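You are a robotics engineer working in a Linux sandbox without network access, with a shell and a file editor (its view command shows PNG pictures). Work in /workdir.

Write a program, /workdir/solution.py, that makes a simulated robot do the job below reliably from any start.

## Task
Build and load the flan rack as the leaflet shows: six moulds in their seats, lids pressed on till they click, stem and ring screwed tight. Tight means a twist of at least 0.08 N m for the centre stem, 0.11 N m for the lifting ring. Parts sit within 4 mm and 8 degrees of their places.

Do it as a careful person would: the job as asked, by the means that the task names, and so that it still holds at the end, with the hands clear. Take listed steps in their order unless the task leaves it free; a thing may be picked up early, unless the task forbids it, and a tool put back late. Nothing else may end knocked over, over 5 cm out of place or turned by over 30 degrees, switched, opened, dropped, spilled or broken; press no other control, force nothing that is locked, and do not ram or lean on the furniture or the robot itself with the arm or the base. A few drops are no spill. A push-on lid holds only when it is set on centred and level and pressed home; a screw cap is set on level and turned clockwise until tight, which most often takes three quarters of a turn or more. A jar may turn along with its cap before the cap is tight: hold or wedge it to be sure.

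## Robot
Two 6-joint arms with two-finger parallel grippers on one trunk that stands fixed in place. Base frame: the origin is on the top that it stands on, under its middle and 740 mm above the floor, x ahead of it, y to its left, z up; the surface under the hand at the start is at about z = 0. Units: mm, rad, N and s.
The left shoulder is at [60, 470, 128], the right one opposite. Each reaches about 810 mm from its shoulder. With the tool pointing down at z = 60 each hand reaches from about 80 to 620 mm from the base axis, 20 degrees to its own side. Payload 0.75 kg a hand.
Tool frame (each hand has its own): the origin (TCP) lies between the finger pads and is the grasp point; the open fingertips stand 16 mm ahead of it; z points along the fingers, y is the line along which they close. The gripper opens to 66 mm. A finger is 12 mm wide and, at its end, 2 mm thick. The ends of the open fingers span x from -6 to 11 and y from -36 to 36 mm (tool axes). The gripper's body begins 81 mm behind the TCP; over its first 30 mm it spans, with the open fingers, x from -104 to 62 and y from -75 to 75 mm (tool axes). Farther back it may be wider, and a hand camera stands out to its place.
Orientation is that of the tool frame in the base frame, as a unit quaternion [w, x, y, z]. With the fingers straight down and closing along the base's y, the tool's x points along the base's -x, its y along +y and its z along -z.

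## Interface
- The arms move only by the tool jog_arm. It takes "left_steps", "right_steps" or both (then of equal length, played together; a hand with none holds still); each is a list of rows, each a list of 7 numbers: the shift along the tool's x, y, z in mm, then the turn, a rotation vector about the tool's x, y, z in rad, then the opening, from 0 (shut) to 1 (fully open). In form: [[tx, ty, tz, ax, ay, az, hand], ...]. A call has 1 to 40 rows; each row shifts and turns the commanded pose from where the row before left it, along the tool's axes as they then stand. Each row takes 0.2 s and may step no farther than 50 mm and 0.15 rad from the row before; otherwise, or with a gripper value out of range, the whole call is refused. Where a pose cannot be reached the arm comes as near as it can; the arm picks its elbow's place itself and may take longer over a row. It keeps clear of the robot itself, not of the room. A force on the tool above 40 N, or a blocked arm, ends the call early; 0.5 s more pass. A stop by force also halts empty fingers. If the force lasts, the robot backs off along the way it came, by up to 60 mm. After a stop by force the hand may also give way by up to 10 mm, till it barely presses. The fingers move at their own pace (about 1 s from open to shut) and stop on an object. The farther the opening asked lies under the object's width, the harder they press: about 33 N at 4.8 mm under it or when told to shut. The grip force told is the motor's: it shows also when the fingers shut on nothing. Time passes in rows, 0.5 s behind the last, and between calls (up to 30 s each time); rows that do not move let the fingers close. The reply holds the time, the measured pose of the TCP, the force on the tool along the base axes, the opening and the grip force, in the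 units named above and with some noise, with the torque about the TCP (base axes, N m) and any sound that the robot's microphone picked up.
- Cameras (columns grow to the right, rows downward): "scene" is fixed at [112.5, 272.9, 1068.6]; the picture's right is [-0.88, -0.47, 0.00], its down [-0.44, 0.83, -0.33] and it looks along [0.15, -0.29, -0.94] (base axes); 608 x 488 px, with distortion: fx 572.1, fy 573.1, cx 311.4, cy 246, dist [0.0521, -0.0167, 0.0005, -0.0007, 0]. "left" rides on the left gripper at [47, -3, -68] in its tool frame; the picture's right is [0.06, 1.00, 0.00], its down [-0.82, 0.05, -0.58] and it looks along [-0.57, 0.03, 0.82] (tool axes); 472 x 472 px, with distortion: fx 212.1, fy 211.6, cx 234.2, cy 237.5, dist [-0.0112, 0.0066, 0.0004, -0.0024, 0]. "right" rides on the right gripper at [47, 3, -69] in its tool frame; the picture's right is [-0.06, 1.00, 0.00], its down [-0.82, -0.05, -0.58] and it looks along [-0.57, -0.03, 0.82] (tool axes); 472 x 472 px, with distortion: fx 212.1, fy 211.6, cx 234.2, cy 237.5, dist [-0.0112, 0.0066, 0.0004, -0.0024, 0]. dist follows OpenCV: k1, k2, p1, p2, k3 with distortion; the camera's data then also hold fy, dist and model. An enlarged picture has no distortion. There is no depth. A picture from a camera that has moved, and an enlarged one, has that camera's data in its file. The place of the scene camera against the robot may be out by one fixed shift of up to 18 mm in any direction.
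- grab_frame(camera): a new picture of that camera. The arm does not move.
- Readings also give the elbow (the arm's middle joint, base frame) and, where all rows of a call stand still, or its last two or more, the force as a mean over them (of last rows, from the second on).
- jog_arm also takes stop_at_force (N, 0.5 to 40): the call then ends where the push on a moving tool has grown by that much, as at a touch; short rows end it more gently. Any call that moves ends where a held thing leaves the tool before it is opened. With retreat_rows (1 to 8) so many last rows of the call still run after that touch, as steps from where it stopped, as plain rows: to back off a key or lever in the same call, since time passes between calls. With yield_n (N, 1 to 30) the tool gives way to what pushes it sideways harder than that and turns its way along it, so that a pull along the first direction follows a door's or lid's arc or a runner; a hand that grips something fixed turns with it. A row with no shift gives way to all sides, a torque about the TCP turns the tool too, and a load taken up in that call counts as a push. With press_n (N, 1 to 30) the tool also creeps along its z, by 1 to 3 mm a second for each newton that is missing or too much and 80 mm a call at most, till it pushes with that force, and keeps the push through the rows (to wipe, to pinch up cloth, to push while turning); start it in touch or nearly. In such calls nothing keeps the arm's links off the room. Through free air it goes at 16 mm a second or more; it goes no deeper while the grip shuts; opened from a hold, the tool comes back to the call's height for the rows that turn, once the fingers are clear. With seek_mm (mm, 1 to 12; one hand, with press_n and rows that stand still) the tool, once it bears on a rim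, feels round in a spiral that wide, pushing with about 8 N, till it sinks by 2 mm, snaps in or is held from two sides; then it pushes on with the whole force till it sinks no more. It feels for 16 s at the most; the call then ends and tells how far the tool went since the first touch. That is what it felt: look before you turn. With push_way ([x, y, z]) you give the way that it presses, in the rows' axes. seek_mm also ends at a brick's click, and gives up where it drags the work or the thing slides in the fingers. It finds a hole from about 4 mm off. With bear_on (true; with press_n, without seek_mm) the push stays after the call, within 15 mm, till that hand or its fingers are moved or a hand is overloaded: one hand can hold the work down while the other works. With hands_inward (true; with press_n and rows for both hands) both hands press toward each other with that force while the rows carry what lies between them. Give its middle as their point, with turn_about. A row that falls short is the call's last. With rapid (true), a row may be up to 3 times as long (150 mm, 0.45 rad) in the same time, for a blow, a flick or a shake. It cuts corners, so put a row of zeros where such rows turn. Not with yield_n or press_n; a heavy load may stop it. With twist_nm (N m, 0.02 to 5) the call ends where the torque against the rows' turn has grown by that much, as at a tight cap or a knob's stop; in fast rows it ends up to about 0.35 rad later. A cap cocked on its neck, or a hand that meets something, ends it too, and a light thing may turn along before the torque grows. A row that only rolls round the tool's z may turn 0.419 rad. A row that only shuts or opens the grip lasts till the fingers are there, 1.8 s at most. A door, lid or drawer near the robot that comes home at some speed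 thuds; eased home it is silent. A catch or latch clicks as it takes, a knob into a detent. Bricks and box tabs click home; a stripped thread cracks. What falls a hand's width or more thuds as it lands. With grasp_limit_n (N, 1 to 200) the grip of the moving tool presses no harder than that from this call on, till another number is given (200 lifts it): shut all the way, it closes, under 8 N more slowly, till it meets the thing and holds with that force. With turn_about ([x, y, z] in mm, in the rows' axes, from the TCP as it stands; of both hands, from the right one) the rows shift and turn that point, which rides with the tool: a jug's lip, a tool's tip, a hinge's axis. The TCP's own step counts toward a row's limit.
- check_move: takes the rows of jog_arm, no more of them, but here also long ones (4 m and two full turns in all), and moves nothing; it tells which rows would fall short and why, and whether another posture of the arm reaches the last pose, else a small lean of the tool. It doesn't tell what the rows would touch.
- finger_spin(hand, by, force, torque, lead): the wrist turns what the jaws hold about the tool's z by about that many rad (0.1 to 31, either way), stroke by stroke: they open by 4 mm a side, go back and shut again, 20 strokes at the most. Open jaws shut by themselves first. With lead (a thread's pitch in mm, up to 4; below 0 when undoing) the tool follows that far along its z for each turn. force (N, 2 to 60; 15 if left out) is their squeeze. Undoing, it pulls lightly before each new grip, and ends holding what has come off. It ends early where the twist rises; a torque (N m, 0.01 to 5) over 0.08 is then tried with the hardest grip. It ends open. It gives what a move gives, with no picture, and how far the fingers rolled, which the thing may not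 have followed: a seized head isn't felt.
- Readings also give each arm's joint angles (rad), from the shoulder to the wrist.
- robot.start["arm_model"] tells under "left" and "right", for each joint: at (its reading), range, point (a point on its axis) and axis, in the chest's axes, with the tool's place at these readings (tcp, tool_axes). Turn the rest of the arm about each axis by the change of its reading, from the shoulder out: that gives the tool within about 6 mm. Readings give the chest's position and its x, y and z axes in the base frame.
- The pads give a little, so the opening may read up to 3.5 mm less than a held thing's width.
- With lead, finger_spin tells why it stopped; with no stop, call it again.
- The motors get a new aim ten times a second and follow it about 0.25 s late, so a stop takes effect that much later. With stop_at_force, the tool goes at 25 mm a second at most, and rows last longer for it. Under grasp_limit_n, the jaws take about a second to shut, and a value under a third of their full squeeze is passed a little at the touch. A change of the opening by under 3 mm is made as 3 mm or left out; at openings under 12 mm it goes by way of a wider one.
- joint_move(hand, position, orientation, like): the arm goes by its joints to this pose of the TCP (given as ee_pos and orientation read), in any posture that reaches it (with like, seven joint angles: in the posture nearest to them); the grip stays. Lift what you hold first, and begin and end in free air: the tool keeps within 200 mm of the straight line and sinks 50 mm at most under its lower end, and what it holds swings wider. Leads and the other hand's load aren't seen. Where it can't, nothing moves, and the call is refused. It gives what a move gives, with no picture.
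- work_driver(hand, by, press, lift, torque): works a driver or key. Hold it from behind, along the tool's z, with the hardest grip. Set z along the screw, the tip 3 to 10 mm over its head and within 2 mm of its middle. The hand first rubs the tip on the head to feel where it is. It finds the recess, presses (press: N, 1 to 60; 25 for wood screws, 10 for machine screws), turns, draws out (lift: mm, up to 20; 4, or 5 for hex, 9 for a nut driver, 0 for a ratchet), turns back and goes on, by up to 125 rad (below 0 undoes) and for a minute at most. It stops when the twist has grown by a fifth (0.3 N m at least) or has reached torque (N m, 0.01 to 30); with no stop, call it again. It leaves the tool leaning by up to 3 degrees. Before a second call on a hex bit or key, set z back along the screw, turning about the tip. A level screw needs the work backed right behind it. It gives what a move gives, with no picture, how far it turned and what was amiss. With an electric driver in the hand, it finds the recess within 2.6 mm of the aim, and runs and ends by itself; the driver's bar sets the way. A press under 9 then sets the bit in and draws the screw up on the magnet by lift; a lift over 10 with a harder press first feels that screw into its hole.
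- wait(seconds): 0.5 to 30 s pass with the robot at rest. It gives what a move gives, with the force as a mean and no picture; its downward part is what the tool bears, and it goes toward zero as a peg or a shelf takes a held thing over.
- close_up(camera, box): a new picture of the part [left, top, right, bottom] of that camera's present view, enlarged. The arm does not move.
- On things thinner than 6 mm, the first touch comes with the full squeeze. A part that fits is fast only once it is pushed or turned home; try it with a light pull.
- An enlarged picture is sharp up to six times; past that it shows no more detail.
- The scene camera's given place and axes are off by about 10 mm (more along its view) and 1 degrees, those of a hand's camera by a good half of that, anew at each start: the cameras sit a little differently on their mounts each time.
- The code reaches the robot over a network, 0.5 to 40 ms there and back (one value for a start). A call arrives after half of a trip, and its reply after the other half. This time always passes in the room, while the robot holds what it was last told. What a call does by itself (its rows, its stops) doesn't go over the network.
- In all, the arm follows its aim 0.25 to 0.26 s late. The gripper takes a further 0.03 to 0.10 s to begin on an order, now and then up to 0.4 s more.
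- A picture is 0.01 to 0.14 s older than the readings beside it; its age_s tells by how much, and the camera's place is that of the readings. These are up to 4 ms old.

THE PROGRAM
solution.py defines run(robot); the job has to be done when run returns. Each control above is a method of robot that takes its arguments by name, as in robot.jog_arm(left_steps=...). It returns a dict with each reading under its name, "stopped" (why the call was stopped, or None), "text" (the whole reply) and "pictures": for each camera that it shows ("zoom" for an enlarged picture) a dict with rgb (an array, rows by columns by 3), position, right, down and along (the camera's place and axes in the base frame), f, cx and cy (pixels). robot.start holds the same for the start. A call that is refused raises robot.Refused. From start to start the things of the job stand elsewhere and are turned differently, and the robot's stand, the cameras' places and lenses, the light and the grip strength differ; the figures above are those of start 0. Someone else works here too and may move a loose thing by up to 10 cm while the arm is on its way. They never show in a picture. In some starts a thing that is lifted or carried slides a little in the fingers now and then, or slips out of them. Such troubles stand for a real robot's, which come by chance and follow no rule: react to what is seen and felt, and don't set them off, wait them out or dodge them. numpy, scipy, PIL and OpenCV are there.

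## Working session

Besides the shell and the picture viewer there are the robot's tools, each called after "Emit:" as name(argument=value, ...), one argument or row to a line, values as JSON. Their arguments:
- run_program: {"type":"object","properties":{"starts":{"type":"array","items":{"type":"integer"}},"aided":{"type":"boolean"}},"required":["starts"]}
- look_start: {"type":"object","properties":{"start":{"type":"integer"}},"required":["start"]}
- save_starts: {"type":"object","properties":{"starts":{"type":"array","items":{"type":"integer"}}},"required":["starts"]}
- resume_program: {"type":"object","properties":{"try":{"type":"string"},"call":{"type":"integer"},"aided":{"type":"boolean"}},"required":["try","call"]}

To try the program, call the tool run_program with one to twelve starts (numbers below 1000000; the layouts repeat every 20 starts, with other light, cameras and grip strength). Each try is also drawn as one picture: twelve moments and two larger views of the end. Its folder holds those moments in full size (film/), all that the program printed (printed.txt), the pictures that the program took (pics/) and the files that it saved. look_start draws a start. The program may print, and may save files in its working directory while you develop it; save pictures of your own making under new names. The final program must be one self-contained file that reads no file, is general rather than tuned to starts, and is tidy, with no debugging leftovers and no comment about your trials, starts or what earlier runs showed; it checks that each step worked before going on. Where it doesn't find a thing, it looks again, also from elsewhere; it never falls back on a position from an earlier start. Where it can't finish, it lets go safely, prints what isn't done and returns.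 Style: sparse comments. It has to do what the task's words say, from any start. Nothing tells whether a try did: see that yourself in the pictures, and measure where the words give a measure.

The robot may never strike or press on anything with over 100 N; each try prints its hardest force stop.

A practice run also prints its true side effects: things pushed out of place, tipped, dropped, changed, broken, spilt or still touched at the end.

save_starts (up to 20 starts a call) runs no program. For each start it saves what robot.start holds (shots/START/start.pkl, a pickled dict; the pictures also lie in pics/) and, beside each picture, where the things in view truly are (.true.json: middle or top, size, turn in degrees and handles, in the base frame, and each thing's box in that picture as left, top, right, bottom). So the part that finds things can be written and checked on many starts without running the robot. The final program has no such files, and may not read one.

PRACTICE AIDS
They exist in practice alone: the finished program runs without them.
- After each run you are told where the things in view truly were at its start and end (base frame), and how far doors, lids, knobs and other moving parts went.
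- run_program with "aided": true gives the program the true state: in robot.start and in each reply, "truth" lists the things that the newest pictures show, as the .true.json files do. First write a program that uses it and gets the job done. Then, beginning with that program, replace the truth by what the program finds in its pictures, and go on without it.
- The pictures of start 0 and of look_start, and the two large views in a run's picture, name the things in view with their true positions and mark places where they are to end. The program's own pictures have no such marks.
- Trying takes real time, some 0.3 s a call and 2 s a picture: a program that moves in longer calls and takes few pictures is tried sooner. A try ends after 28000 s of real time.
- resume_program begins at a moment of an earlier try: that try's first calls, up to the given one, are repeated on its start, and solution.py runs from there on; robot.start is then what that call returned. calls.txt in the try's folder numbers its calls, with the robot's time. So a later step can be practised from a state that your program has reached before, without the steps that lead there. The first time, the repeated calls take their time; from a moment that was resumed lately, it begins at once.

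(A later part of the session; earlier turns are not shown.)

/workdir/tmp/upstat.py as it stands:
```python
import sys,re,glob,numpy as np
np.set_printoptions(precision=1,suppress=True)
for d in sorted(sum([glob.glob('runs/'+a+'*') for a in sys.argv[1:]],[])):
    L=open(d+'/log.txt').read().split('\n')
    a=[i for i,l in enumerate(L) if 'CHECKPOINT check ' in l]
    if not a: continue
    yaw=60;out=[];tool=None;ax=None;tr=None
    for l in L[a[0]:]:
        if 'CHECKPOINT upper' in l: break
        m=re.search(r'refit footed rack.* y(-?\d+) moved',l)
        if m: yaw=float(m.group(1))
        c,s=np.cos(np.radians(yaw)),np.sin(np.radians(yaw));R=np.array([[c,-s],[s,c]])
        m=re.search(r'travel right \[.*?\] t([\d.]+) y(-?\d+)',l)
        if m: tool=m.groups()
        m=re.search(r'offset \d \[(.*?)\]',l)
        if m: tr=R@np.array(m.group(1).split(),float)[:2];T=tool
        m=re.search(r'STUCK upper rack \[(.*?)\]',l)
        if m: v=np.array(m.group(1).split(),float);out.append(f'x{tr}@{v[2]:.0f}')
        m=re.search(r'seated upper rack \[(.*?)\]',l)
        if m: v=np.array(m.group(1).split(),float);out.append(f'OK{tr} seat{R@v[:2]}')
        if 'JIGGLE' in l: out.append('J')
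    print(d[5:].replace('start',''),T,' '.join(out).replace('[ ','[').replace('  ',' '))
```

```bash
cd /workdir; cat src/d_see.py src/e_find.py; cat tmp/heldrod.py; cat harness.py
```

```text
# ---------------------------------------------------------------- pictures

class View:
    """A picture, with the camera's pose in the frame in which things are sought."""

    def __init__(self, picture, pose=None):
        self.rgb = np.ascontiguousarray(picture["rgb"], np.uint8)
        self.size = np.array(self.rgb.shape[1::-1])
        self.f = np.array([picture["f"], picture.get("fy", picture["f"])], float)
        self.c = np.array([picture["cx"], picture["cy"]], float)
        self.dist = np.array(picture.get("dist", np.zeros(5)), float)
        axes = np.array([picture[k] for k in ("right", "down", "along")], float).T
        self.told = Pose(picture["position"], Rotation.from_matrix(axes).as_matrix())
        self.pose = pose or self.told
        self.blockers, self.field = [], None

    def warp(self, u):
        x, y = u[..., 0], u[..., 1]
        k1, k2, p1, p2, k3 = self.dist
        r = np.minimum(x * x + y * y, 4)
        return np.stack([x * k + 2 * p1 * x * y + p2 * (r + 2 * x * x),
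                         y * k + p1 * (r + 2 * y * y) + 2 * p2 * x * y], -1)

    def project(self, points):
        q = (points - self.pose.p) @ self.pose.R
        u = np.clip(q[..., :2] / np.maximum(q[..., 2:], 1e-3), -3, 3)
        return self.warp(u) * self.f + self.c

    def ray(self, pixels):
        warped = (np.asarray(pixels, float) - self.c) / self.f
        u = warped.copy()
        for _ in range(5):
            u += warped - self.warp(u)
        return unit(np.concatenate([u, np.ones_like(u[..., :1])], -1) @ self.pose.R.T)

    def at_height(self, pixels, z):
        ray = self.ray(pixels)
        return self.pose.p + ray * (z - self.pose.p[2]) / np.minimum(ray[..., 2:], -1e-3)

    def colours(self, points):
        return sample(self.rgb, self.project(points)[None])[0]

    def inside(self, pixels, margin=3):
        return ((pixels > margin) & (pixels < self.size - 1 - margin)).all(-1)

    def shows(self, points):
        seen = self.inside(self.project(points))
        for shape, pose in self.blockers:
            if seen.any():
                back = pose.inv
                seen[seen] = ~shape.hides(back(points[seen]), back(self.pose.p))
        return seen


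def sample(image, pixels):
    x, y = (pixels[..., k].astype(np.float32) for k in range(2))
    return cv2.remap(image, x, y, cv2.INTER_LINEAR, borderMode=cv2.BORDER_REPLICATE).astype(np.float32)


def outline(shape, pose, view, spacing):
    """The shape's visible edge points with their pixels, normals and pixel motion per pose change."""
    eye = pose.inv(view.pose.p)
    scale = view.f[0] / norm(eye - UP * shape.height / 2)
    pitch = max(spacing / scale, (shape.radius + shape.height / 2) / 30)
    points, tangents = shape.edges(eye, pitch)
    points, tangents = pose(points), tangents @ pose.R.T
    seen = view.shows(points)
    points, tangents = points[seen], tangents[seen]
    pixels = view.project(points)
    shift = np.stack([view.project(points + 0.01 * e) - pixels for e in np.eye(3)], -1) / 0.01
    along = unit(np.einsum("nij,nj->ni", shift, tangents))
    motion = np.concatenate([shift, np.cross((points - pose.p)[:, None], shift)], -1)
    return points, pixels, along[:, ::-1] * [1, -1], motion


def steps_across(view, pixels, normals, reach, colour=None, count=5):
    """The strongest colour steps across each edge point: their offsets and weights."""
    s = np.arange(-np.ceil(reach) - 3, np.ceil(reach) + 3.01, 0.5)
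    line = pixels[:, None] + s[:, None] * normals[:, None]
    along = normals[:, None, ::-1] * [1, -1]
    values = sum(sample(view.rgb, line + k * along) for k in (-2, -1, 0, 1, 2)) / 5
    values = cv2.GaussianBlur(values, (5, 1), 1.0)
    slope = norm(values[:, 3:] - values[:, :-3], axis=2)
    a, b, c = slope[:, 1:-3], slope[:, 2:-2], slope[:, 3:-1]
    offset = s[2:-5] + 0.75 + 0.25 * np.clip((a - c) / (a - 2 * b + c - 1e-6), -1, 1)
    weight = np.where((b > a) & (b >= c), b ** 2 / (b ** 2 + 10 ** 2) * (0.7 + 0.3 * b / (b + 40)), 0)
    if colour:
        tinted = colour(values)
        weight *= np.where(tinted[:, :-7] | tinted[:, 7:], 1, 0.2)
    best = np.argsort(-weight, axis=1)[:, :count]
    return np.take_along_axis(offset, best, 1), np.take_along_axis(weight, best, 1)


def match(shifts, offsets, weights, width):
    fit = weights / (1 + ((offsets - shifts[:, None]) / width) ** 2) ** 2
    rows, best = np.arange(len(fit)), fit.argmax(1)
    return offsets[rows, best], fit[rows, best]


def settle(x, slopes, offsets, weights, widths, stiffness, pull):
    for width in widths:
        goal, fit = match(slopes @ x, offsets, weights, width)
        gain = slopes.T * fit / (width ** 2 * 2)
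        x = np.linalg.solve(gain @ slopes + stiffness, gain @ goal + pull)
    return x


class Fit:
    def __init__(self, pose, score=0.0, count=0):
        self.pose, self.score, self.count = pose, score, count
        self.merit = score * count / (count + 30)


def doubt(pose, frame, spread):
    """The covariance of a pose that may slide along and turn about the axes of a frame."""
    lever = np.block([[frame.R, -skew(pose.p - frame.p) @ frame.R], [np.zeros((3, 3)), frame.R]])
    return lever * np.square(spread) @ lever.T


def fit_shape(shape, guess, views, spread, reaches, start=None):
    """Fits a shape's edges to pictures; spread is how far off the guess may be, in mm and rad."""
    spread = np.asarray(spread, float)
    stiffness = np.diag(spread ** -2.0) if spread.ndim == 1 else np.linalg.inv(spread)
    pose = start or guess
    for reach in reaches:
        rows = []
        for view in views:
            _, pixels, normals, motion = outline(shape, pose, view, 5)
            if len(pixels):
                offsets, weights = steps_across(view, pixels, normals, reach, shape.colour)
                rows.append((np.einsum("ni,nij->nj", normals, motion), offsets, weights))
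        if sum(len(row[0]) for row in rows) < 12:
            return Fit(pose)
        slopes, offsets, weights = (np.vstack(part) for part in zip(*rows))
        pull = stiffness @ guess.minus(pose)
        widths = [reach / 2, reach / 3, reach / 4, 0.8, 0.7, 0.7]
        starts = [np.zeros(6)]
        if reach > 2:
            blur = np.linalg.inv(slopes.T @ slopes / len(slopes) / (reach / 4) ** 2 + stiffness)
            trials = np.random.default_rng(0).standard_normal((200, 6)) @ np.linalg.cholesky(blur).T
            few = slice(None, None, 1 + len(slopes) // 150)
            miss = offsets[few] - (trials @ slopes[few].T)[..., None]
            merit = (weights[few] / (1 + (miss / (reach / 5)) ** 2)).max(2).sum(1)
            starts += list(trials[np.argsort(-merit)[:5]])
        ends = [settle(x, slopes, offsets, weights, widths[k > 0:], stiffness, pull) for k, x in enumerate(starts)]
        merits = [match(slopes @ x, offsets, weights, 1.2)[1].sum() - 0.5 * x @ stiffness @ x + pull @ x for x in ends]
        x = ends[int(np.argmax(merits))]
        pose = pose.moved(x)
    fit = match(slopes @ x, offsets, weights, 1.5)[1]
    return Fit(pose, fit.mean(), len(fit))


# ---------------------------------------------------------------- finding things

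def quick_score(shape, pose, view):
    _, pixels, normals, _ = outline(shape, pose, view, 7)
    if len(pixels) < 12:
        return 0.0
    return match(np.zeros(len(pixels)), *steps_across(view, pixels, normals, 3, shape.colour), 2.5)[1].mean()


def find_plates(view, height):
    """Poses of round blue plates at about that height, from their rims; the camera's pose may be rough."""
    blue = is_blue(cv2.GaussianBlur(np.float32(view.rgb), (0, 0), 1.0)).astype(np.uint8)
    for contour in cv2.findContours(blue, cv2.RETR_EXTERNAL, cv2.CHAIN_APPROX_NONE)[0]:
        if cv2.contourArea(contour) < 2500:
            continue
        pixels = contour[::2, 0].astype(float)
        rim = view.at_height(pixels, height)
        inward = unit(np.cross(UP, np.roll(rim, -4, 0) - np.roll(rim, 4, 0)))
        votes = rim + BASE.radius * inward
        free = view.inside(pixels) & (norm(rim - view.pose.p, axis=1) < 600)
        for _ in range(2):
            close = (norm(votes[:, None] - votes, axis=2) < 20) & free & free[:, None]
            chosen = close[close.sum(1).argmax()]
            if chosen.sum() < 30:
                break
            free &= ~chosen
            yield fit_rim(view, pixels[chosen], votes[chosen].mean(0))


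def find_racks(view, wanted):
    """Fits of the empty footed or upper rack, the best first."""
    found = []
    for plate in find_plates(view, 14):
        fits = {}
        for shape, top in DECK.items():
            guesses = [plate @ level(-top * UP, yaw) for yaw in np.arange(0, 120, 8) * DEG]
            guess = max(guesses, key=lambda pose: quick_score(shape, pose, view))
            fits[shape] = fit_shape(shape, guess, [view], [5, 5, 8, 0.06, 0.06, 0.08], (8, 5, 3, 2))
        pins = fits[BASE].pose(np.array([0 * UP, *PEGS]) + 26 * UP)
        bright = (view.colours(pins).min(1) > 100) & view.shows(pins)
        shape = BASE if fits[BASE].score + 0.03 * (bright.sum() - 1.5) > fits[UPPER].score else UPPER
        if shape is wanted and fits[shape].score > 0.33 and fits[shape].count > 150:
            found.append(fits[shape])
    return sorted(found, key=lambda fit: -fit.merit)


def fit_rim(view, pixels, centre):
    rays = view.ray(pixels)

    def misses(x):
        plate = Pose(centre).moved(np.r_[x, 0])
        eye, d = plate.inv(view.pose.p), rays @ plate.R
        return np.r_[norm(eye[:2] - d[:, :2] * eye[2] / d[:, 2:], axis=1) - BASE.radius, x[2] / 8, x[3:] / 0.05]

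    x = least_squares(misses, np.zeros(5), loss="cauchy", f_scale=2, x_scale=[1, 1, 1, 0.01, 0.01], max_nfev=20).x
    return Pose(centre).moved(np.r_[x, 0])


def edge_field(view):
    """Each pixel's edge direction as a double-angle vector, about as long for faint edges as for strong ones."""
    if view.field is None:
        smooth = cv2.GaussianBlur(np.float32(view.rgb), (0, 0), 0.9)
        gx, gy = (cv2.Sobel(smooth, -1, k, 1 - k, scale=1 / 8) for k in (1, 0))
        xx, xy, yy = (gx * gx).sum(2), (gx * gy).sum(2), (gy * gy).sum(2)
        view.field = cv2.GaussianBlur(np.dstack([xx - yy, 2 * xy]) / (xx + yy + 9)[..., None], (0, 0), 1.0)
        view.field[[0, -1]] = view.field[:, [0, -1]] = 0
    return view.field


def hunt(shape, views, centre, reach, rests, count, taken):
    """The likeliest free places within reach of centre for a shape in one of the rests (poses at the origin)."""
    tile = np.stack([*np.meshgrid(np.arange(-19.0, 20, 2), np.arange(-19.0, 20, 2)), np.zeros((20, 20))], -1).reshape(-1, 3)
    spans = [40 * (np.arange(n) - (n - 1) / 2) for n in np.ceil(np.broadcast_to(reach, 2) / 20)]
    found = []
    for x, y, rest in itertools.product(*spans, rests):
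        pose = rest + centre + [x, y, 0]
        total, weight = 0, 0
        for view in views:
            if not view.inside(view.project(shape.middle(pose)), -20):
                continue
            points, _, normals, _ = outline(shape, pose, view, 6)
            if len(points) < 8:
                continue
            few = slice(None, None, 1 + len(points) // 50)
            nx, ny = normals[few].T
            field = sample(edge_field(view), view.project(points[few] + tile[:, None]))
            rare = ((normals[few] @ normals[few].T) ** 8).sum(1) ** -0.6
            share = np.sqrt(len(points))
            total = total + share * (field[..., 0] * (nx * nx - ny * ny) + field[..., 1] * 2 * nx * ny) @ rare / rare.sum()
            weight += share
        if weight:
            found.append((total.max() / (weight + 8), pose + tile[total.argmax()]))
    kept = []
    for _, pose in sorted(found, key=lambda item: -item[0]):
        if len(kept) < count and not any(overlap(shape, pose, *part) for part in taken) and all(
                apart(pose.p, other.p) > shape.radius or pose.axis @ other.axis < 0.9 for other in kept):
            kept.append(pose)
    return kept


def colour_spots(shape, views, centre, reach, count):
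    """Places on the table where a small patch of the shape's colour stands alone."""
    xs, ys = (np.arange(c - r, c + r, 3.0) for c, r in zip(centre, np.broadcast_to(reach, 2)))
    grid = np.stack([*np.meshgrid(xs, ys), np.full((len(ys), len(xs)), centre[2] + 14.0)], -1)
    hits, looks = 0.0, 0.5
    for view in views:
        seen = view.shows(grid.reshape(-1, 3)).reshape(grid.shape[:2])
        hits = hits + seen * shape.colour(sample(view.rgb, view.project(grid)))
        looks = looks + seen
    share = (hits / looks).astype(np.float32)
    merit = cv2.GaussianBlur(share, (0, 0), 3) - 1.5 * cv2.GaussianBlur(share, (0, 0), 12)
    peaks = (merit == cv2.dilate(merit, np.ones((15, 15)))) & (merit > 0.02)
    return list(grid[peaks][np.argsort(-merit[peaks])[:count]] - 14 * UP)


def lying(shape, step, floors):
    """The ways in which the shape may lie when it has fallen over, with its middle over the origin."""
    tilt = {MOULD: 80, LID: 148, RING: 96}.get(shape, 90) * DEG
    turns = [rot(UP * yaw * DEG) @ rot([tilt, 0, 0]) for yaw in range(0, 360, step)]
    return [Pose([*(-R[:2, 2] * shape.height / 2), z - (shape.cloud @ R[2]).min()], R) for R in turns for z in floors]


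def best_turn(shape, pose, view):
    """The best fit to a close picture, whichever way the shape is turned about its middle."""
    middle = Pose(shape.middle(pose))
    guesses = [middle @ level(0 * UP, yaw * DEG) @ middle.inv @ pose for yaw in range(0, 360, 15)]
    fits = [fit_shape(shape, guess, [view], doubt(guess, middle, [5, 5, 3, 0.1, 0.1, 0.15]), (36, 18, 9, 4, 2))
            for guess in guesses]
    return max(fits, key=lambda fit: fit.merit).pose


def overlap(shape, pose, other_shape, other_pose):
    """Whether two parts would stand in each other."""
    def spine(shape, pose):
        girth = shape.rings[:, 2].max()
        return pose(np.linspace(0.1, 0.9, 9)[:, None] * shape.height * UP), girth

    (a, ra), (b, rb) = spine(shape, pose), spine(other_shape, other_pose)
    return norm(a[:, None] - b, axis=2).min() < 0.75 * (ra + rb)


def detect(shape, views, centre, reach, count, taken, fallen):
    """Fits of the shape in a region, clear of the (shape, pose) pairs that are taken, the best first."""
    standing, guesses, spots = [Pose(TRAY_TOP * UP), Pose()], [], []
    if shape in DECK:
        guesses = [fit.pose for view in views for fit in find_racks(view, shape)]
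    elif shape in (RING, SLEEVE):
        spots = colour_spots(shape, views, centre, reach, 4)
    else:
        guesses = [pose for rest in standing for pose in hunt(shape, views, centre, reach, [rest], count + 10, taken)]
        if fallen:
            for pose in guesses[:6] + hunt(shape, views, centre, reach, lying(shape, 15, [5]), 30, taken):
                if len(spots) < 14 and all(apart(shape.middle(pose), spot) > 15 for spot in spots):
                    spots.append(np.r_[shape.middle(pose)[:2], centre[2]])
    for spot in spots:
        guesses += hunt(shape, views, spot, 20, lying(shape, 6, [0, TRAY_TOP]) + standing, 4, taken)
    fits = []
    for guess in guesses:
        tip = 0.03 if guess.tilt < 0.01 and shape in (PILLAR, STEM, SLEEVE) else 0.15
        spread = doubt(guess, Pose(shape.middle(guess)), [3, 3, 3, tip, tip, 0.15])
        fits.append(fit_shape(shape, guess, views, spread, (7, 4, 2)))
    kept = []
    for fit in sorted(fits, key=lambda fit: -fit.merit):
        if not any(overlap(shape, fit.pose, shape, other.pose) for other in kept):
            kept.append(fit)
    return kept[:count]
from dev import *
import core,sys,collections
np.set_printoptions(precision=1,floatmode='fixed')
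def method(kind,sh,guess,view):
    tool=view.blockers[0][1];pads=tool@Pose(PAD)
    firm=doubt(guess,pads,[1,.3,1,.01,.025,.02]);slid=doubt(guess,pads,[4,.5,5,.02,.15,.05])+doubt(guess,guess,[0,0,0,0,0,.2])
    plain=copy.copy(sh);plain.colour=None
    a,b=(sh,sh) if kind=='old' else (plain,plain) if kind=='plain' else (plain,sh)
    fits=[fit_shape(a,guess,[view],firm,(6,3,2)),fit_shape(b,guess,[view],slid,(24,12,6,3,2))]
    if kind=='mix': fits[1]=fit_shape(a,fits[1].pose,[view],firm,(4,2))
    if kind!='old':
        fits=[f for f in fits if f.pose.axis@guess.axis>np.cos(12*DEG)]
    if max(f.score for f in fits)<(.36 if kind=='old' else .45):
        starts=np.random.default_rng(0).multivariate_normal(np.zeros(6),2*slid,24)
        more=[fit_shape(b,guess,[view],4*slid,(24,12,6,3,2),guess.moved(x)) for x in starts]
        if kind=='mix': more=[fit_shape(a,f.pose,[view],firm,(4,2)) for f in more]
        fits+=[f for f in more if kind=='old' or f.pose.axis@guess.axis>np.cos(12*DEG) or f.score>.68]
    return max(fits,key=lambda f:f.score*f.count*(1.12 if f is fits[0] else 1))
R=collections.defaultdict(list);rng=np.random.default_rng(1)
for d in sorted(glob.glob('runs/03[23]_*'))[int(sys.argv[1])::2]:
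    run=d[5:]
    for sh,pose,v in saved(run,'*held_stem*')[1:3]+saved(run,'*held_pillar*')[1:9:4]:
        tool=v.blockers[0][1];pads=tool@Pose(PAD);plain=copy.copy(sh);plain.colour=None
        ref=fit_shape(plain,pose,[v],doubt(pose,pads,[1,.3,1,.01,.025,.02]),(6,3,2))
        if ref.score<.5: continue
        for size in (0,1):
            x=rng.normal(0,1,6)*[2,0,4,0,.05,0]*size;guess=pads@Pose().moved(x)@pads.inv@ref.pose
            for kind in ('old','plain','mix'):
                f=method(kind,sh,guess,v);R[sh.name,size,kind].append(norm((tool.inv(f.pose.p)-tool.inv(ref.pose.p))*[1,1,.5]))
for k,e in sorted(R.items()): e=np.array(e);print(k,len(e),'med %.1f'%np.median(e),'>1.5:',(e>1.5).sum(),'>4:',(e>4).sum())
import sys; sys.path.insert(0,'/workdir')
import core, pickle, time, traceback, os, copy
from core import *
np.set_printoptions(precision=1,suppress=True,linewidth=200,floatmode='fixed')
LOG=open('log.txt','w',buffering=1);N=[0];T=[0]
def log(*a): print(f'{N[0]:4d}',*a,file=LOG)
CAP=[2000];DROP=[None];START=int(os.getcwd().split('start')[-1].split('_')[0]) if 'start' in os.getcwd() else 0
RNG=np.random.default_rng(START);PLAN={}
def inject(f,k):
    key=[a for a in k if a.endswith('_steps')][0];rows=k[key];tilt=DROP[0];DROP[0]=None
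    w=min(1,(HELD[0]+9)/66);n=int(np.ceil(abs(tilt)/.14))
    f(**{key:rows+[[0,0,0,0,tilt/max(n,1),0,0]]*n+[[0]*7]*2+[[0]*6+[w]]*4});r=f(**{key:[[0]*7]});r=dict(r,stopped='INJECTED: the held thing left the tool');log('INJECT',r[key[:-6]+'_ee_pos'],'tilt',tilt);return r
HELD=[0]
class Spy:
    def __init__(s,r): s._r=r;s.start=r.start;s.Refused=r.Refused
    def __getattr__(s,n):
        f=getattr(s._r,n)
        def g(**k):
            N[0]+=1
            if N[0]>CAP[0]: raise SystemExit('call cap')
            r=inject(f,k) if n=='jog_arm' and DROP[0] is not None else f(**k)
            if 't' in r:T[0]=r['t']
            if n not in('grab_frame','close_up'):
                h=k.get('hand') or ('left' if 'left_steps' in k else 'right')
                extra=[l for l in r['text'].split('\n') if not l.startswith(('t:','left_','right_','chest','left joints','right joints'))]
                o={a:b for a,b in k.items() if not a.endswith('_steps')}
                if extra or o or r['stopped']: log('  >',n,o,r.get(h+'_ee_pos'),r.get(h+'_ft_force'),r.get(h+'_wrist_torque'),r.get(h+'_opening'),' | '.join(extra)[:400])
            return r
        return g
def ps(p): return f'{p.p} t{p.tilt/DEG:.1f} y{p.yaw/DEG:.0f}'
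core.log=log
LAST=[]
_fit=core.fit_shape
def fit_spy(shape,guess,views,*a,**k):
    f=_fit(shape,guess,views,*a,**k);LAST.append((shape,f,views));del LAST[:-4];return f
core.fit_shape=fit_spy
os.makedirs('ov',exist_ok=True)
def draw(thing,view,tag):
    im=view.rgb.astype(np.uint8).copy()
    for q in outline(thing.shape,thing.pose,view,5)[1]: cv2.circle(im,(int(round(q[0]*8)),int(round(q[1]*8))),6,(0,255,0),-1,shift=3)
    cv2.putText(im,f'{N[0]} {tag} {thing.shape.name}',(5,20),0,.6,(255,0,255),2);cv2.imwrite(f'ov/{N[0]:04d}_{tag}_{thing.shape.name.split()[0]}.jpg',im[...,::-1])
def hook(cls,name,after=None,before=None):
    f=getattr(cls,name)
    def g(s,*a,**k):
        c=before(s,*a,**k) if before else None
        r=f(s,*a,**k)
        if after: after(s,r,c,*a,**k)
        return r
    setattr(cls,name,g)
os.makedirs('vw',exist_ok=True)
def keep(shape,pose,view,tag):
    v=copy.copy(view);v.rgb=cv2.imencode('.png',view.rgb.astype(np.uint8))[1];v.field=None
    with open(f'vw/{N[0]:04d}_{tag}_{shape.name.split()[0]}.pkl','wb') as f:P(f).dump((shape,pose,v))
def log_fit(thing,f,view):
    d=f.pose.minus(thing.pose);log('refit',thing.shape.name,'' if f.score>.33 else 'WEAK',f'{f.score:.2f}/{f.count}',ps(f.pose),'moved',d[:3],d[3:]/DEG);draw(Thing(thing.shape,f.pose),view,'fit');keep(thing.shape,thing.pose,view,'fit')
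core.log_fit=log_fit
def log_held(arm,f,view):
    t=arm.held;L=arm.pose.inv@f.pose;d=L.minus(t.local);log('held',t.shape.name,'' if f.score>.36 else 'WEAK','SLID' if norm(L(UP*GRIPS[t.shape][0])-t.local(UP*GRIPS[t.shape][0]))>2.5 or norm(d[3:])>4*DEG else '',f'{f.score:.2f}/{f.count}','pad',L(UP*GRIPS[t.shape][0]),'axis',L.axis[:2]/DEG,'moved',d[:3],d[3:]/DEG,'open',arm.opening);draw(Thing(t.shape,f.pose),view,'held');keep(t.shape,t.pose,view,'held')
core.log_held=log_held
def a_lower(s,r,c,goal,*a,**k):
    d=s.pose.minus(goal);log('lower',s.side,goal.p,'miss',d[:3],d[3:]/DEG,'trail',s.trail*1000)
hook(Arm,'lift',lambda s,r,c,m,*a,**k:log('lift',s.side,m,'miss',s.pose.p-c-m),lambda s,*a,**k:s.pose.p)
hook(Arm,'lower',a_lower)
hook(Table,'travel',lambda s,r,c,arm,goal,*a,**k:log('travel',arm.side,ps(goal),'miss',arm.pose.p-goal.p,f'room {s.gauge(arm)(arm.pose):.0f} t={T[0]:.0f}'))
hook(Watcher,'survey',lambda s,r,c,arm,*a,**k:log('survey',arm.side,*[f'\n      {t.shape.name} {ps(t.pose)}' for t in s.things if t.shape in STOCK[arm.side] and not t.carrier]))
hook(Chain,'calibrate',lambda s,r,c,*a,**k:log('calib',r[0].p,r[1].sum(),len(r[1]),s.errors*np.r_[[57.3]*9,[1]*6,[57.3]*3]))
def b_lift(s,m,*a,**k):
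    if s.held and abs(m[2]-34)<1e-6 and s.held.shape in PLAN:
        sh=s.held.shape;PLAN[sh]-=1
        if PLAN[sh]==0: DROP[0]=-{MOULD:1.0,STEM:.25,PILLAR:.35,SLEEVE:.7,LID:.3}.get(sh,0);HELD[0]=GRIPS[sh][1]
hook(Arm,'lift',None,b_lift)
def b_survey(s,arm,views=(),*a,**k):
    if arm.side in s.scenery:
        with open(f'sv_{N[0]}.pkl','wb') as f:P(f).dump((N[0],s))
hook(Watcher,'survey',None,b_survey)
def a_scan(s,r,c,arm,*a,**k):
    if arm.side in s.scenery:
        with open(f'scan_{N[0]}.pkl','wb') as f:P(f).dump((N[0],r))
hook(Watcher,'scan',a_scan)
def v_get(v):
    d=dict(v.__dict__,field=None)
    if d['rgb'].ndim==3:d['rgb']=cv2.imencode('.jpg',d['rgb'],[cv2.IMWRITE_JPEG_QUALITY,97])[1].ravel();d['packed']=1
    return d
def v_set(v,d):
    v.__dict__.update(d)
    if v.__dict__.pop('packed',0):v.rgb=cv2.imdecode(v.rgb,1)
View.__getstate__=v_get;View.__setstate__=v_set
def v_copy(v):
    w=View.__new__(View);w.__dict__.update(v.__dict__);return w
View.__copy__=v_copy
D=[]
hook(Arm,'jog',lambda s,r,c,*a,**k:D.append((s.side,s.aim.copy(),s.q.copy(),r[s.side+'_ft_force'],r[s.side+'_wrist_torque'])))
SH={k:v for k,v in vars(core).items() if isinstance(v,Shape)}
class P(pickle.Pickler):
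    def persistent_id(s,o):
        if isinstance(o,Spy):return 'robot'
        if isinstance(o,Shape):return [k for k,v in SH.items() if v is o][0]
class U(pickle.Unpickler):
    def persistent_load(s,k): return s.robot if k=='robot' else SH[k]
def save(job,name):
    job.left.jog([np.zeros(6)])
    with open(f'ck_{name}.pkl','wb') as f:P(f).dump((N[0],job))
    pickle.dump(D,open('d.pkl','wb'));log('CHECKPOINT',name,f't={T[0]:.0f}')
def load(robot,path):
    u=U(open('/workdir/runs/'+path,'rb'));u.robot=Spy(robot);N[0],job=u.load()
    job.left.setbacks=[];job.right.setbacks=[];job.left.clicked=job.right.clicked=False;job.stem=next((t for t in job.things if t.shape is STEM and t.carrier),None)
    for t in job.things:t.local=Pose(t.local.p,rot(rotvec(t.local.R)))
    return job
def guarded(f):
    def run(robot):
        try:f(robot)
        except (Exception,SystemExit):
            e=traceback.format_exc();log(e);print(e.split('\n')[-2])
    return run
NAMES='prepare centre stem moulds lids pillars check upper sleeve ring moulds2 lids2 check2'.split()
def play(job,after=None,until=None):
    S=list(zip(NAMES,[f for _,f in job.steps()]))
    for n,f in S[NAMES.index(after)+1 if after else 0:NAMES.index(until)+1 if until else None]:
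        f();save(job,n)
    if not until: job.finish();print('DONE')
```

```bash
cd /workdir; cat src/g_arm.py src/h_cell.py; cat dev.py; cat tmp/ed.py
```

```text
# ---------------------------------------------------------------- one arm

FULL_OPENING = 66.0
PAD = np.array([2.5, 0, 10])  # where the fingers bear on a part
PLAY = np.array([12, 16, 22, 10, 8, 12]) / 1000  # how far a joint's aim goes back before the joint follows
STIFFNESS = np.array([230, 230, 210, 55, 80, 15]) * 1000  # N mm per rad
MOST_TRAIL = np.array([25, 65, 50, 25, 30, 30]) / 1000


def pointing(yaw, lean=0.0):
    """Fingers down, the camera facing along yaw, and the fingertips swung that way by lean."""
    return rot(UP * yaw) @ rot([0, np.pi - lean, 0])


class Arm:
    def __init__(self, robot, side):
        self.robot, self.side = robot, side
        self.chain = Chain(robot.start, side)
        self.read(robot.start)
        self.aim = self.q.copy()
        self.trail = np.zeros(6)
        self.grip = FULL_OPENING
        self.held = None
        self.clicked = False
        self.setbacks = []  # postures in which the present step has gone wrong

    def read(self, reading):
        side = self.side
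        self.q = self.chain.refine(reported_pose(reading, side), np.array(reading[side + "_joint angles"])[JOINTS])
        self.opening = reading[side + "_opening"]

    def hear(self, reply):
        self.clicked |= any(word in reply["text"] for word in ("snap", "click"))
        return reply

    @property
    def pose(self):
        return self.chain.true(self.q)[0]

    def eye(self, pose):
        """The view, without a new picture, that the camera would have from a pose of the tool."""
        view = copy.copy(self.chain.lens)
        view.pose, view.blockers = pose @ self.chain.mount(), [(Fingers(self.opening), pose)]
        return view

    def look(self, points=None):
        """A picture; if points are given, an enlarged one that holds them."""
        if points is None:
            return self.take(self.hear(self.robot.grab_frame(camera=self.side))["pictures"][self.side])
        view = self.eye(self.pose)
        pixels = view.project(points).clip(0, view.size - 1)
        least = max(45, 12000 / norm(points.mean(0) - view.pose.p))
        half = min(max(np.ptp(pixels, axis=0).max() / 2 + 14, least), view.size.min() / 2 - 1)
        middle = np.clip((pixels.min(0) + pixels.max(0)) / 2, half, view.size - 1 - half)
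        return self.zoom([*(middle - half), *(middle + half)])

    def zoom(self, box):
        return self.take(self.hear(self.robot.close_up(camera=self.side, box=[int(v) for v in box]))["pictures"]["zoom"])

    def take(self, picture):
        view = View(picture)
        self.q = self.chain.refine(view.told @ self.chain.told_mount.inv, self.q)
        view.pose, view.blockers = self.pose @ self.chain.mount(), [(Fingers(self.opening), self.pose)]
        return view

    def viewpoint(self, target, yaw, lean, distance, off=12 * DEG):
        """The tool pose from which the target shows that far off the fingers' direction."""
        R = pointing(yaw, lean)
        return Pose(target - R @ (self.chain.mount().p + distance * np.array([-np.sin(off), 0, np.cos(off)])), R)

    def jog(self, steps, **options):
        grip = float(np.clip(self.grip / FULL_OPENING, 0, 1))
        reply = self.robot.jog_arm(**{self.side + "_steps": [[*map(float, step), grip] for step in steps]}, **options)
        self.read(self.hear(reply))
        if reply["stopped"]:
            self.aim = self.q.copy()
        return reply

    def follow(self, aims, **options):
        """Plays joint aims as rows, none of them longer than a row may be."""
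        steps, last = [], self.aim
        for aim in aims:
            step = self.chain.told(aim)[0].minus(self.chain.told(last)[0])
            count = int(max(norm(step[:3]) / 46, norm(step[3:]) / 0.135, np.abs(aim - last).max() / 0.25)) + 1
            poses = [self.chain.told(q)[0] for q in np.linspace(last, aim, count + 1)]
            steps += [(a.inv @ b).minus(Pose()) for a, b in zip(poses, poses[1:])]
            last = aim
        self.aim = last
        for first in range(0, len(steps), 40):
            reply = self.jog(steps[first:first + 40], **options)
            if reply["stopped"]:
                break
        return reply

    def follow_freely(self, aims):
        stopped = self.follow(aims)["stopped"]
        if stopped:
            raise Trouble(f"the {self.side} arm was stopped: {stopped}")

    def line(self, a, b, speed):
        """Joint angles along a straight way of the tool from a to b, eased at both ends, or None."""
        start, end = self.chain.true(a)[0], self.chain.true(b)[0]
        bend = rotvec(swing(start.axis, end.axis))
        roll = abs(b[5] - a[5] - (b[0] - a[0]))
        count = int(max(norm(end.p - start.p) / speed, np.hypot(norm(bend), roll) / 0.125)) + 2
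        ease = np.minimum(np.minimum(np.arange(count), np.arange(count)[::-1]) + 1, 2)
        q, way = a, []
        for s in np.cumsum(ease)[:-1] / ease.sum():
            now = self.chain.true(q)[0]
            goal = Pose(start.p + s * (end.p - start.p), swing(now.axis, rot(s * bend) @ start.axis) @ now.R)
            q = self.chain.solve(goal, q)
            if q is None:
                return None
            q = np.r_[q[:5], a[5] + s * (b[5] - a[5])]
            way.append(q)
        return way + [b]

    def plan(self, goals, speed=35):
        way = [self.q]
        for goal in goals:
            q = self.chain.reach(goal)
            line = None if q is None else self.line(way[-1], q, speed)
            if line is None:
                return None
            way += line
        return way[1:]

    def move(self, way):
        if way is None:
            raise Unreachable(f"the {self.side} arm can't get there")
        self.follow_freely(way + way[-1:])
        self.aim = self.q + np.clip(self.aim - self.q, -MOST_TRAIL, MOST_TRAIL)

    def go(self, *goals, speed=35):
        self.move(self.plan(goals, speed))

    def lower(self, goal, learn=0.7, free=UP):
        """Comes down onto a pose in the same manner each time, so that friction leaves the same trail to allow for."""
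        side = np.cross(UP, heading(bearing(goal.p - self.chain.shoulder)))
        if side @ free < 0:
            side = -side
        q, aims = self.chain.reach(goal, margin=0), []
        for height, swerve in ((22, 5), (22, 5), (18, 2.5), (14, 0), (10, 0), (6, 0), (3, 0), (1.5, 0), (0, 0), (0, 0)):
            q = None if q is None else self.chain.solve(goal + height * UP + swerve * side, q)
            if q is None:
                raise Unreachable(f"the {self.side} arm can't get there")
            aims.append(q + self.trail)
        self.follow_freely(aims)
        self.trail += learn * (np.clip(self.aim - self.q, -MOST_TRAIL, MOST_TRAIL) - self.trail)

    def bear_down(self, start, depth, force=0.0, turn=0.0):
        """Aims that far below an earlier aim, turned about the upright through the pads, and adds a downward force."""
        pose = self.chain.true(start)[0]
        pivot = Pose(pose(PAD))
        aim = self.chain.solve(pivot @ level(-depth * UP, turn) @ pivot.inv @ pose, start)
        if aim is None:
            raise Unreachable(f"the {self.side} arm can't get there")
        aim = aim - force * self.chain.true(self.q)[1][2] / STIFFNESS
        change = self.chain.true(aim)[0].minus(self.chain.true(self.aim)[0])
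        return self.follow(np.linspace(self.aim, aim, int(max(norm(change[:3]) / 2.5, norm(change[3:]) / 0.025)) + 2)[1:])

    def lift(self, move, speed=8):
        """Leaves a contact in a straight line, each joint leading by what its friction will hold back."""
        start, q, aims = self.pose, self.q, []
        for s in np.linspace(0, 1, int(norm(move) / speed) + 2)[1:]:
            q = self.chain.solve(start + s * move, q)
            if q is None or q[2] < 0.25:
                break
            aims.append(q + self.trail + PLAY * np.clip((q - self.q) / 0.006, -1, 1))
        self.move(aims or [self.q])

    def roll(self, angle, step, **options):
        """Turns the last joint alone."""
        count = int(abs(angle) / step) + 1
        self.aim = self.aim + [0, 0, 0, 0, 0, angle]
        return self.jog([[0, 0, 0, 0, 0, angle / count]] * count, **options)

    def relax(self):
        """Takes the push off what the hand bears on."""
        self.follow([self.q + self.trail])

    def set_grip(self, width):
        self.grip = width
        self.jog([np.zeros(6)])


# ---------------------------------------------------------------- the table

class Thing:
    """A part, placed relative to what carries it: the table (None), another thing or an arm."""

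    def __init__(self, shape, pose):
        self.shape, self.carrier, self.local, self.home = shape, None, pose, pose

    @property
    def pose(self):
        return self.carrier.pose @ self.local if self.carrier else self.local

    @pose.setter
    def pose(self, pose):
        local = self.carrier.pose.inv @ pose if self.carrier else pose
        self.local = Pose(local.p, rot(rotvec(local.R)))

    @property
    def cloud(self):
        return self.pose(self.shape.cloud)

    def hand_to(self, carrier):
        pose = self.pose
        self.carrier = carrier
        self.pose = pose


def block(xs, ys, zs):
    return np.array(list(itertools.product(xs, ys, zs)), float)


def solid(points):
    hull = ConvexHull(points)
    return points[hull.vertices], np.unique(hull.equations.round(2), axis=0)


def post(x, y, radius, height):
    return [radius * heading(a) + [x, y, z] for a in np.arange(0, TURN, 12 / radius) for z in np.arange(height, 0, -15)]


HAND = [solid(block((-24, 32), (-75, 75), (-110, -76))), solid(block((-40, 32), (-30, 30), (-240, -87))),
        solid(block((20, 63), (-12, 12), (-96, -70))),
        solid(np.array([(x, y, z) for x, z in ((-113, -99), (-98, -96), (-38, -116), (-38, -137), (-85, -142),
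                                                 (-117, -120)) for y in (-25, 25)], float))]
HAND_CORNERS = np.vstack([points for points, _ in HAND])
FIXTURES = np.array(post(0, 0, 25, 460) + post(0, 0, 55, 40) + post(60, 470, 113, 75) + post(60, -470, 113, 75)
                    + post(60, 470, 58, 190) + post(60, -470, 58, 190))


class Table:
    """What stands where, and how a hand gets about without touching it."""

    def __init__(self):
        self.things = []
        self.fixtures = FIXTURES

    def fence(self):
        """Keeps the hands off the leaflet and the bin, which stand just behind the parts."""
        back = max(thing.cloud[:, 0].max() for thing in self.things if thing.pose.p[1] > -230) + 14
        leaflet = [(back + 0.33 * z, y, z) for z in range(0, 300, 15) for y in range(-235, 236, 15)]
        bin_wall = [(back + x, y, z) for x, z in ((0, 35), (0, 65), (30, 75)) for y in range(250, 600, 15)]
        self.fixtures = np.vstack([FIXTURES, leaflet, bin_wall])

    def loose(self, shape):
        return [thing for thing in self.things if thing.shape is shape and not thing.carrier]

    def carried(self, support):
        return [thing for thing in self.things if thing.carrier is support]

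    def gauge(self, arm, opening=None, ignore=(), floor=TRAY_TOP, load=True):
        """A function that tells how much room the forearm, the hand and its load would have at a pose."""
        cloud = np.vstack([self.fixtures] + [thing.cloud for thing in self.things
                                             if thing is not arm.held and thing not in ignore])
        solids = HAND + [solid(side) for side in Fingers(arm.opening if opening is None else opening).sides]
        if arm.held and load:
            solids = solids + [solid(arm.held.local(arm.held.shape.cloud))]
        corners = np.vstack([points for points, _ in solids])
        boxes = [(points.min(0) - 30, points.max(0) + 30, faces) for points, faces in solids]
        tall = cloud[cloud[:, 2] > 110]

        def room(pose):
            wrist = pose(WRIST)
            forearm = arm.chain.elbow(wrist) - wrist
            along = ((tall - wrist) @ forearm / (forearm @ forearm)).clip(0, 1)
            gap = norm(tall - wrist - along[:, None] * forearm, axis=1).min() - 25
            gap = min(gap, 30, pose(corners)[:, 2].min() - floor, pose(HAND_CORNERS)[:, 2].min() - TRAY_TOP)
            local = pose.inv(cloud[np.abs(cloud - pose.p).max(1) < 260])
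            for low, high, faces in boxes:
                near = local[((local > low) & (local < high)).all(1)]
                if len(near):
                    gap = min(gap, (near @ faces[:, :3].T + faces[:, 3]).max(1).min())
            return gap

        return room

    def travel(self, arm, goal):
        """Goes to a pose by the lowest and straightest way that has room."""
        room, start = self.gauge(arm), arm.pose
        ends = [(start.p, room(start)), (goal.p, room(goal))]
        aside = np.cross(UP, heading(bearing(goal.p - start.p)))
        low = max(start.p[2], goal.p[2])
        routes = [[goal]]
        for height, detour in sorted(itertools.product((0, 25, 50, 80, 110, 150), (0, -70, 70, -140, 140)),
                                     key=lambda option: option[0] + abs(option[1])):
            route = [pose + (low + height - pose.p[2]) * UP for pose in (start, goal)]
            if detour:
                half = rot(rotvec(goal.R @ start.R.T) / 2) @ start.R
                route.insert(1, Pose((route[0].p + route[1].p) / 2 + detour * aside, half))
            route = [pose for pose in route if min(norm(pose.p - start.p), norm(pose.p - goal.p)) > 1]
            routes.append([within_reach(arm, pose) for pose in route] + [goal])
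        best, spare = None, -12 if ends[0][1] > 0 else -np.inf
        for route in routes:
            way = arm.plan(route)
            if way is None:
                continue
            least = 0
            for a, b in zip([arm.q] + way, way):
                for pose in (arm.chain.true(q)[0] for q in np.linspace(a, b, 4)[1:]):
                    need = min(18, *(gap - 1.5 + 0.25 * norm(pose.p - p) for p, gap in ends))
                    least = min(least, room(pose) - need)
                if least <= spare:
                    break
            if least > spare:
                best, spare = way, least
            if spare == 0:
                break
        arm.move(best)

    def shade(self, view, *but):
        """The same view, knowing what the other things hide."""
        view = copy.copy(view)
        view.blockers = view.blockers + [(thing.shape, thing.pose) for thing in self.things if thing not in but and any(
            thing.cloud[:, 2].max() > other.pose.p[2] + 6 and apart(thing.pose.p, other.pose.p) < 150 for other in but)]
        return view


def within_reach(arm, pose):
    """The pose, leaned away from the shoulder as far as it takes to reach it."""
    axis = np.cross(heading(bearing(pose.p - arm.chain.shoulder)), UP)
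    for lean in np.arange(0, 45, 4) * DEG:
        leaned = Pose(pose.p, rot(axis * lean) @ pose.R)
        if arm.chain.reach(leaned) is not None:
            return leaned
    return pose


def effort(arm, *poses):
    """A cost for working at these poses: turning the wrist far, a stretched or twisted arm, or a way that failed."""
    angles = [arm.chain.reach(pose) for pose in poses]
    if any(q is None for q in angles):
        return np.inf
    q, spare = angles[0], min(map(arm.chain.spare, angles))
    failed = sum(np.exp(-norm(q - setback) ** 2 / 0.35) for setback in arm.setbacks)
    return 1.2 * abs(q[5] - arm.q[5]) + 300 * max(0.4 - spare, 0) ** 2 + 2 * abs(q[3]) + 10 * failed
import sys; sys.path.insert(0,'/workdir')
import pickle, json, glob
from core import *
from viz import grid
np.set_printoptions(precision=2,suppress=True,linewidth=200)
def overlay(view,items,scale=2,crop=True,pad=25):
    im=cv2.resize(view.rgb.astype(np.uint8),None,fx=scale,fy=scale,interpolation=cv2.INTER_CUBIC);allp=[]
    for sh,pose in items:
        px=outline(sh,pose,view,4)[1];allp.append(px)
        for q in px: cv2.circle(im,tuple(int(round(v)) for v in (q*scale+(scale-1)/2)),1,(0,255,0),-1)
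    if crop and len(np.vstack(allp)):
        a=np.vstack(allp);lo=np.maximum(a.min(0)-pad,0)*scale;hi=(a.max(0)+pad)*scale
        im=im[int(lo[1]):int(hi[1]),int(lo[0]):int(hi[0])]
    return im
def tune(make,g,sets,free,steps=(1.,.5,.25,.1),sp=[1,1,1,.02,.02,.02]):
    g=dict(g)
    def ev(g,keep=False):
        sh=make(g);tot=0
        for s in sets:
            f=fit_shape(sh,s[1],s[0],sp,(2,2));tot+=f.score
            if keep:s[1]=f.pose
        return tot/len(sets)
    for st in steps:
        for k in free:
            c=[(ev({**g,k:g[k]+d*st}),d) for d in(-2,-1,0,1,2)]
            g[k]=round(g[k]+max(c)[1]*st,2);sc=ev(g,True)
        print(round(sc,3),g)
    return g
def multistart(sh,guess,views,sp=4,n=40,reaches=(12,6,3,2)):
    r=np.random.default_rng(0)
    fs=[fit_shape(sh,guess.moved(np.r_[r.normal(0,sp,3),r.normal(0,.02,3)]),views,[6,6,6,.05,.05,.05],reaches) for k in range(n)]
    return max(fs,key=lambda f:f.score*f.count**.5)
def readq(ch,read,side,view=None):
    q=np.array(read[side+'_joint angles'])[JOINTS]
    return ch.refine(view.told@ch.told_mount.inv if view else reported_pose(read,side),q)
def trueview(C,sn,p):
    v=View(p);ch=C[sn,p['cam']];v.tool=ch.true(readq(ch,p['read'],p['cam'],v))[0];v.pose=v.tool@ch.mount();return v
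def rectify(v,origin,ex,ez,xr,zr,s=5,step=10):
    X,Z=np.meshgrid(np.arange(xr[0],xr[1],1/s),np.arange(zr[1],zr[0],-1/s))
    im=sample(v.rgb,v.project(origin+X[...,None]*ex+Z[...,None]*ez));im=(255*(im/255)**.6).astype(np.uint8)
    for x in range(-200,200,step):
        for z in range(-200,200,step):
            if xr[0]<=x<xr[1] and zr[0]<z<=zr[1]: cv2.circle(im,(int((x-xr[0])*s),int((zr[1]-z)*s)),2 if x==0 or z==0 else 1,(255,0,0) if x==0 or z==0 else (0,255,0),-1)
    return im
from PIL import Image
def loadview(png):
    j=json.load(open(png[:-4]+'.json'));j['rgb']=np.array(Image.open(png).convert('RGB'));return View(j)
def truth(sn):
    T=[]
    for f in glob.glob(f'shots/{sn%20}/pics/*.true.json'):
        for t in json.load(open(f))['things']:
            if all(norm(np.subtract(t['centre'],u['centre']))>3 for u in T):T.append(t)
    return T
def survey(f):
    S=pickle.load(open(f'runs/{f}/survey.pkl','rb'));V={'left':[],'right':[]}
    for h,v in S['views']: v.rgb=v.rgb.astype(np.float32);v.field=None;V[h].append(v)
    T=truth(int(f.split('start')[1]));off=S['rack'].p-[t for t in T if t['name'].startswith('footed')][0]['centre'];off[2]=0
    for t in T:t['p']=t['centre']+off
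    return S,V,T
SURV=['007_start0','007_start1','008_start10','008_start18','008_start7','008_start5']
class _U(pickle.Unpickler):
    def persistent_load(s,k):
        import core
        return None if k=='robot' else getattr(core,k)
def loadjob(path): return _U(open('/workdir/runs/'+path,'rb')).load()[1]
def runview(job,png,side=None):
    v=loadview(png);j=json.load(open(png[:-4]+'.json'))
    for arm in ([getattr(job,side)] if side else (job.left,job.right)):
        ch=copy.copy(arm.chain);ch.errors=np.zeros(18);q=ch.reach(v.told@ch.told_mount.inv,margin=-.2)
        if q is not None:
            v.tool=arm.chain.true(q)[0];v.pose=v.tool@arm.chain.mount();return v
def pics(run,a,b=None):
    return [f for f in sorted(glob.glob(f'runs/{run}/pics/*.png')) if a<=int(f.split('/')[-1].split('_')[0])<=(b or a)]
def saved(run,pat):
    out=[]
    for f in sorted(glob.glob(f'runs/{run}/vw/{pat}*')):
        sh,pose,v=_U(open(f,'rb')).load();v.rgb=cv2.imdecode(v.rgb,1);v.name=f.split('/')[-1];out.append((sh,pose,v))
    return out
def v_set(v,d):
    v.__dict__.update(d)
    if v.__dict__.pop('packed',0):v.rgb=cv2.imdecode(v.rgb,1)
View.__setstate__=v_set
import core;core.log=print
def sub(f,a,b):
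    p='/workdir/src/'+f;s=open(p).read();assert s.count(a)==1,(f,a,s.count(a));open(p,'w').write(s.replace(a,b))
def between(f,a,b,new):
    p='/workdir/src/'+f;s=open(p).read();assert s.count(a)==1,(a,s.count(a));i=s.index(a);j=s.index(b,i);open(p,'w').write(s[:i]+new+s[j:])
```

```bash
cd /workdir; python3 tmp/upstat.py 033; for s in 243 255 250; do echo == $s; grep -n "TROUBLE" runs/033_start$s/log.txt | cut -c1-150; done
```

```text
033_242 ('179.4', '52') x[-0.4 -0. ]@58 x[0.3 1.5]@58 OK[0.2 -0. ] seat[-0.5 -1.1]
033_243 ('179.9', '177') x[0.4 -0.3]@58 x[-0.3 0.9]@58 x[-1.6 -0.5]@58 x[-0.1 1.3]@58 x[1. 0.3]@58 x[-1.4 -0. ]@58 OK[0.3 0.3] seat[0.4 -1.4]
033_248 ('170.1', '121') x[0.5 -0.4]@58 OK[-0.7 -0.5] seat[0.8 -0.1]
033_250 ('170.2', '120') OK[-0.1 -0.3] seat[-0. -0.8]
033_252 ('179.6', '-65') x[0.4 0. ]@58 OK[-0.7 1. ] seat[-1.2 1.2]
033_254 ('170.2', '103') OK[0.5 0.3] seat[-1. -0.8]
033_255 ('179.7', '45') x[0.4 -0.3]@19 OK[0.4 -0. ] seat[-0.9 -1.3]
033_257 ('170.2', '120') x[0.2 0.2]@58 x[-0.1 1. ]@58 OK[-1.2 -0.6] seat[0.7 -0.5]
033_259 ('179.7', '149') OK[0.6 0. ] seat[0.1 -0.9]
== 243
553: 537 TROUBLE Trouble("the upper rack doesn't go into its place")
1014:1007 TROUBLE Trouble("the lid doesn't go into its place")
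== 255
507: 496 TROUBLE Trouble("the upper rack doesn't go into its place")
682: 682 TROUBLE Unreachable("the right arm can't get there")
== 250
123: 120 TROUBLE Trouble('the footed rack is not where it was')
570: 558 TROUBLE Trouble("the sleeve doesn't go into its place")
```

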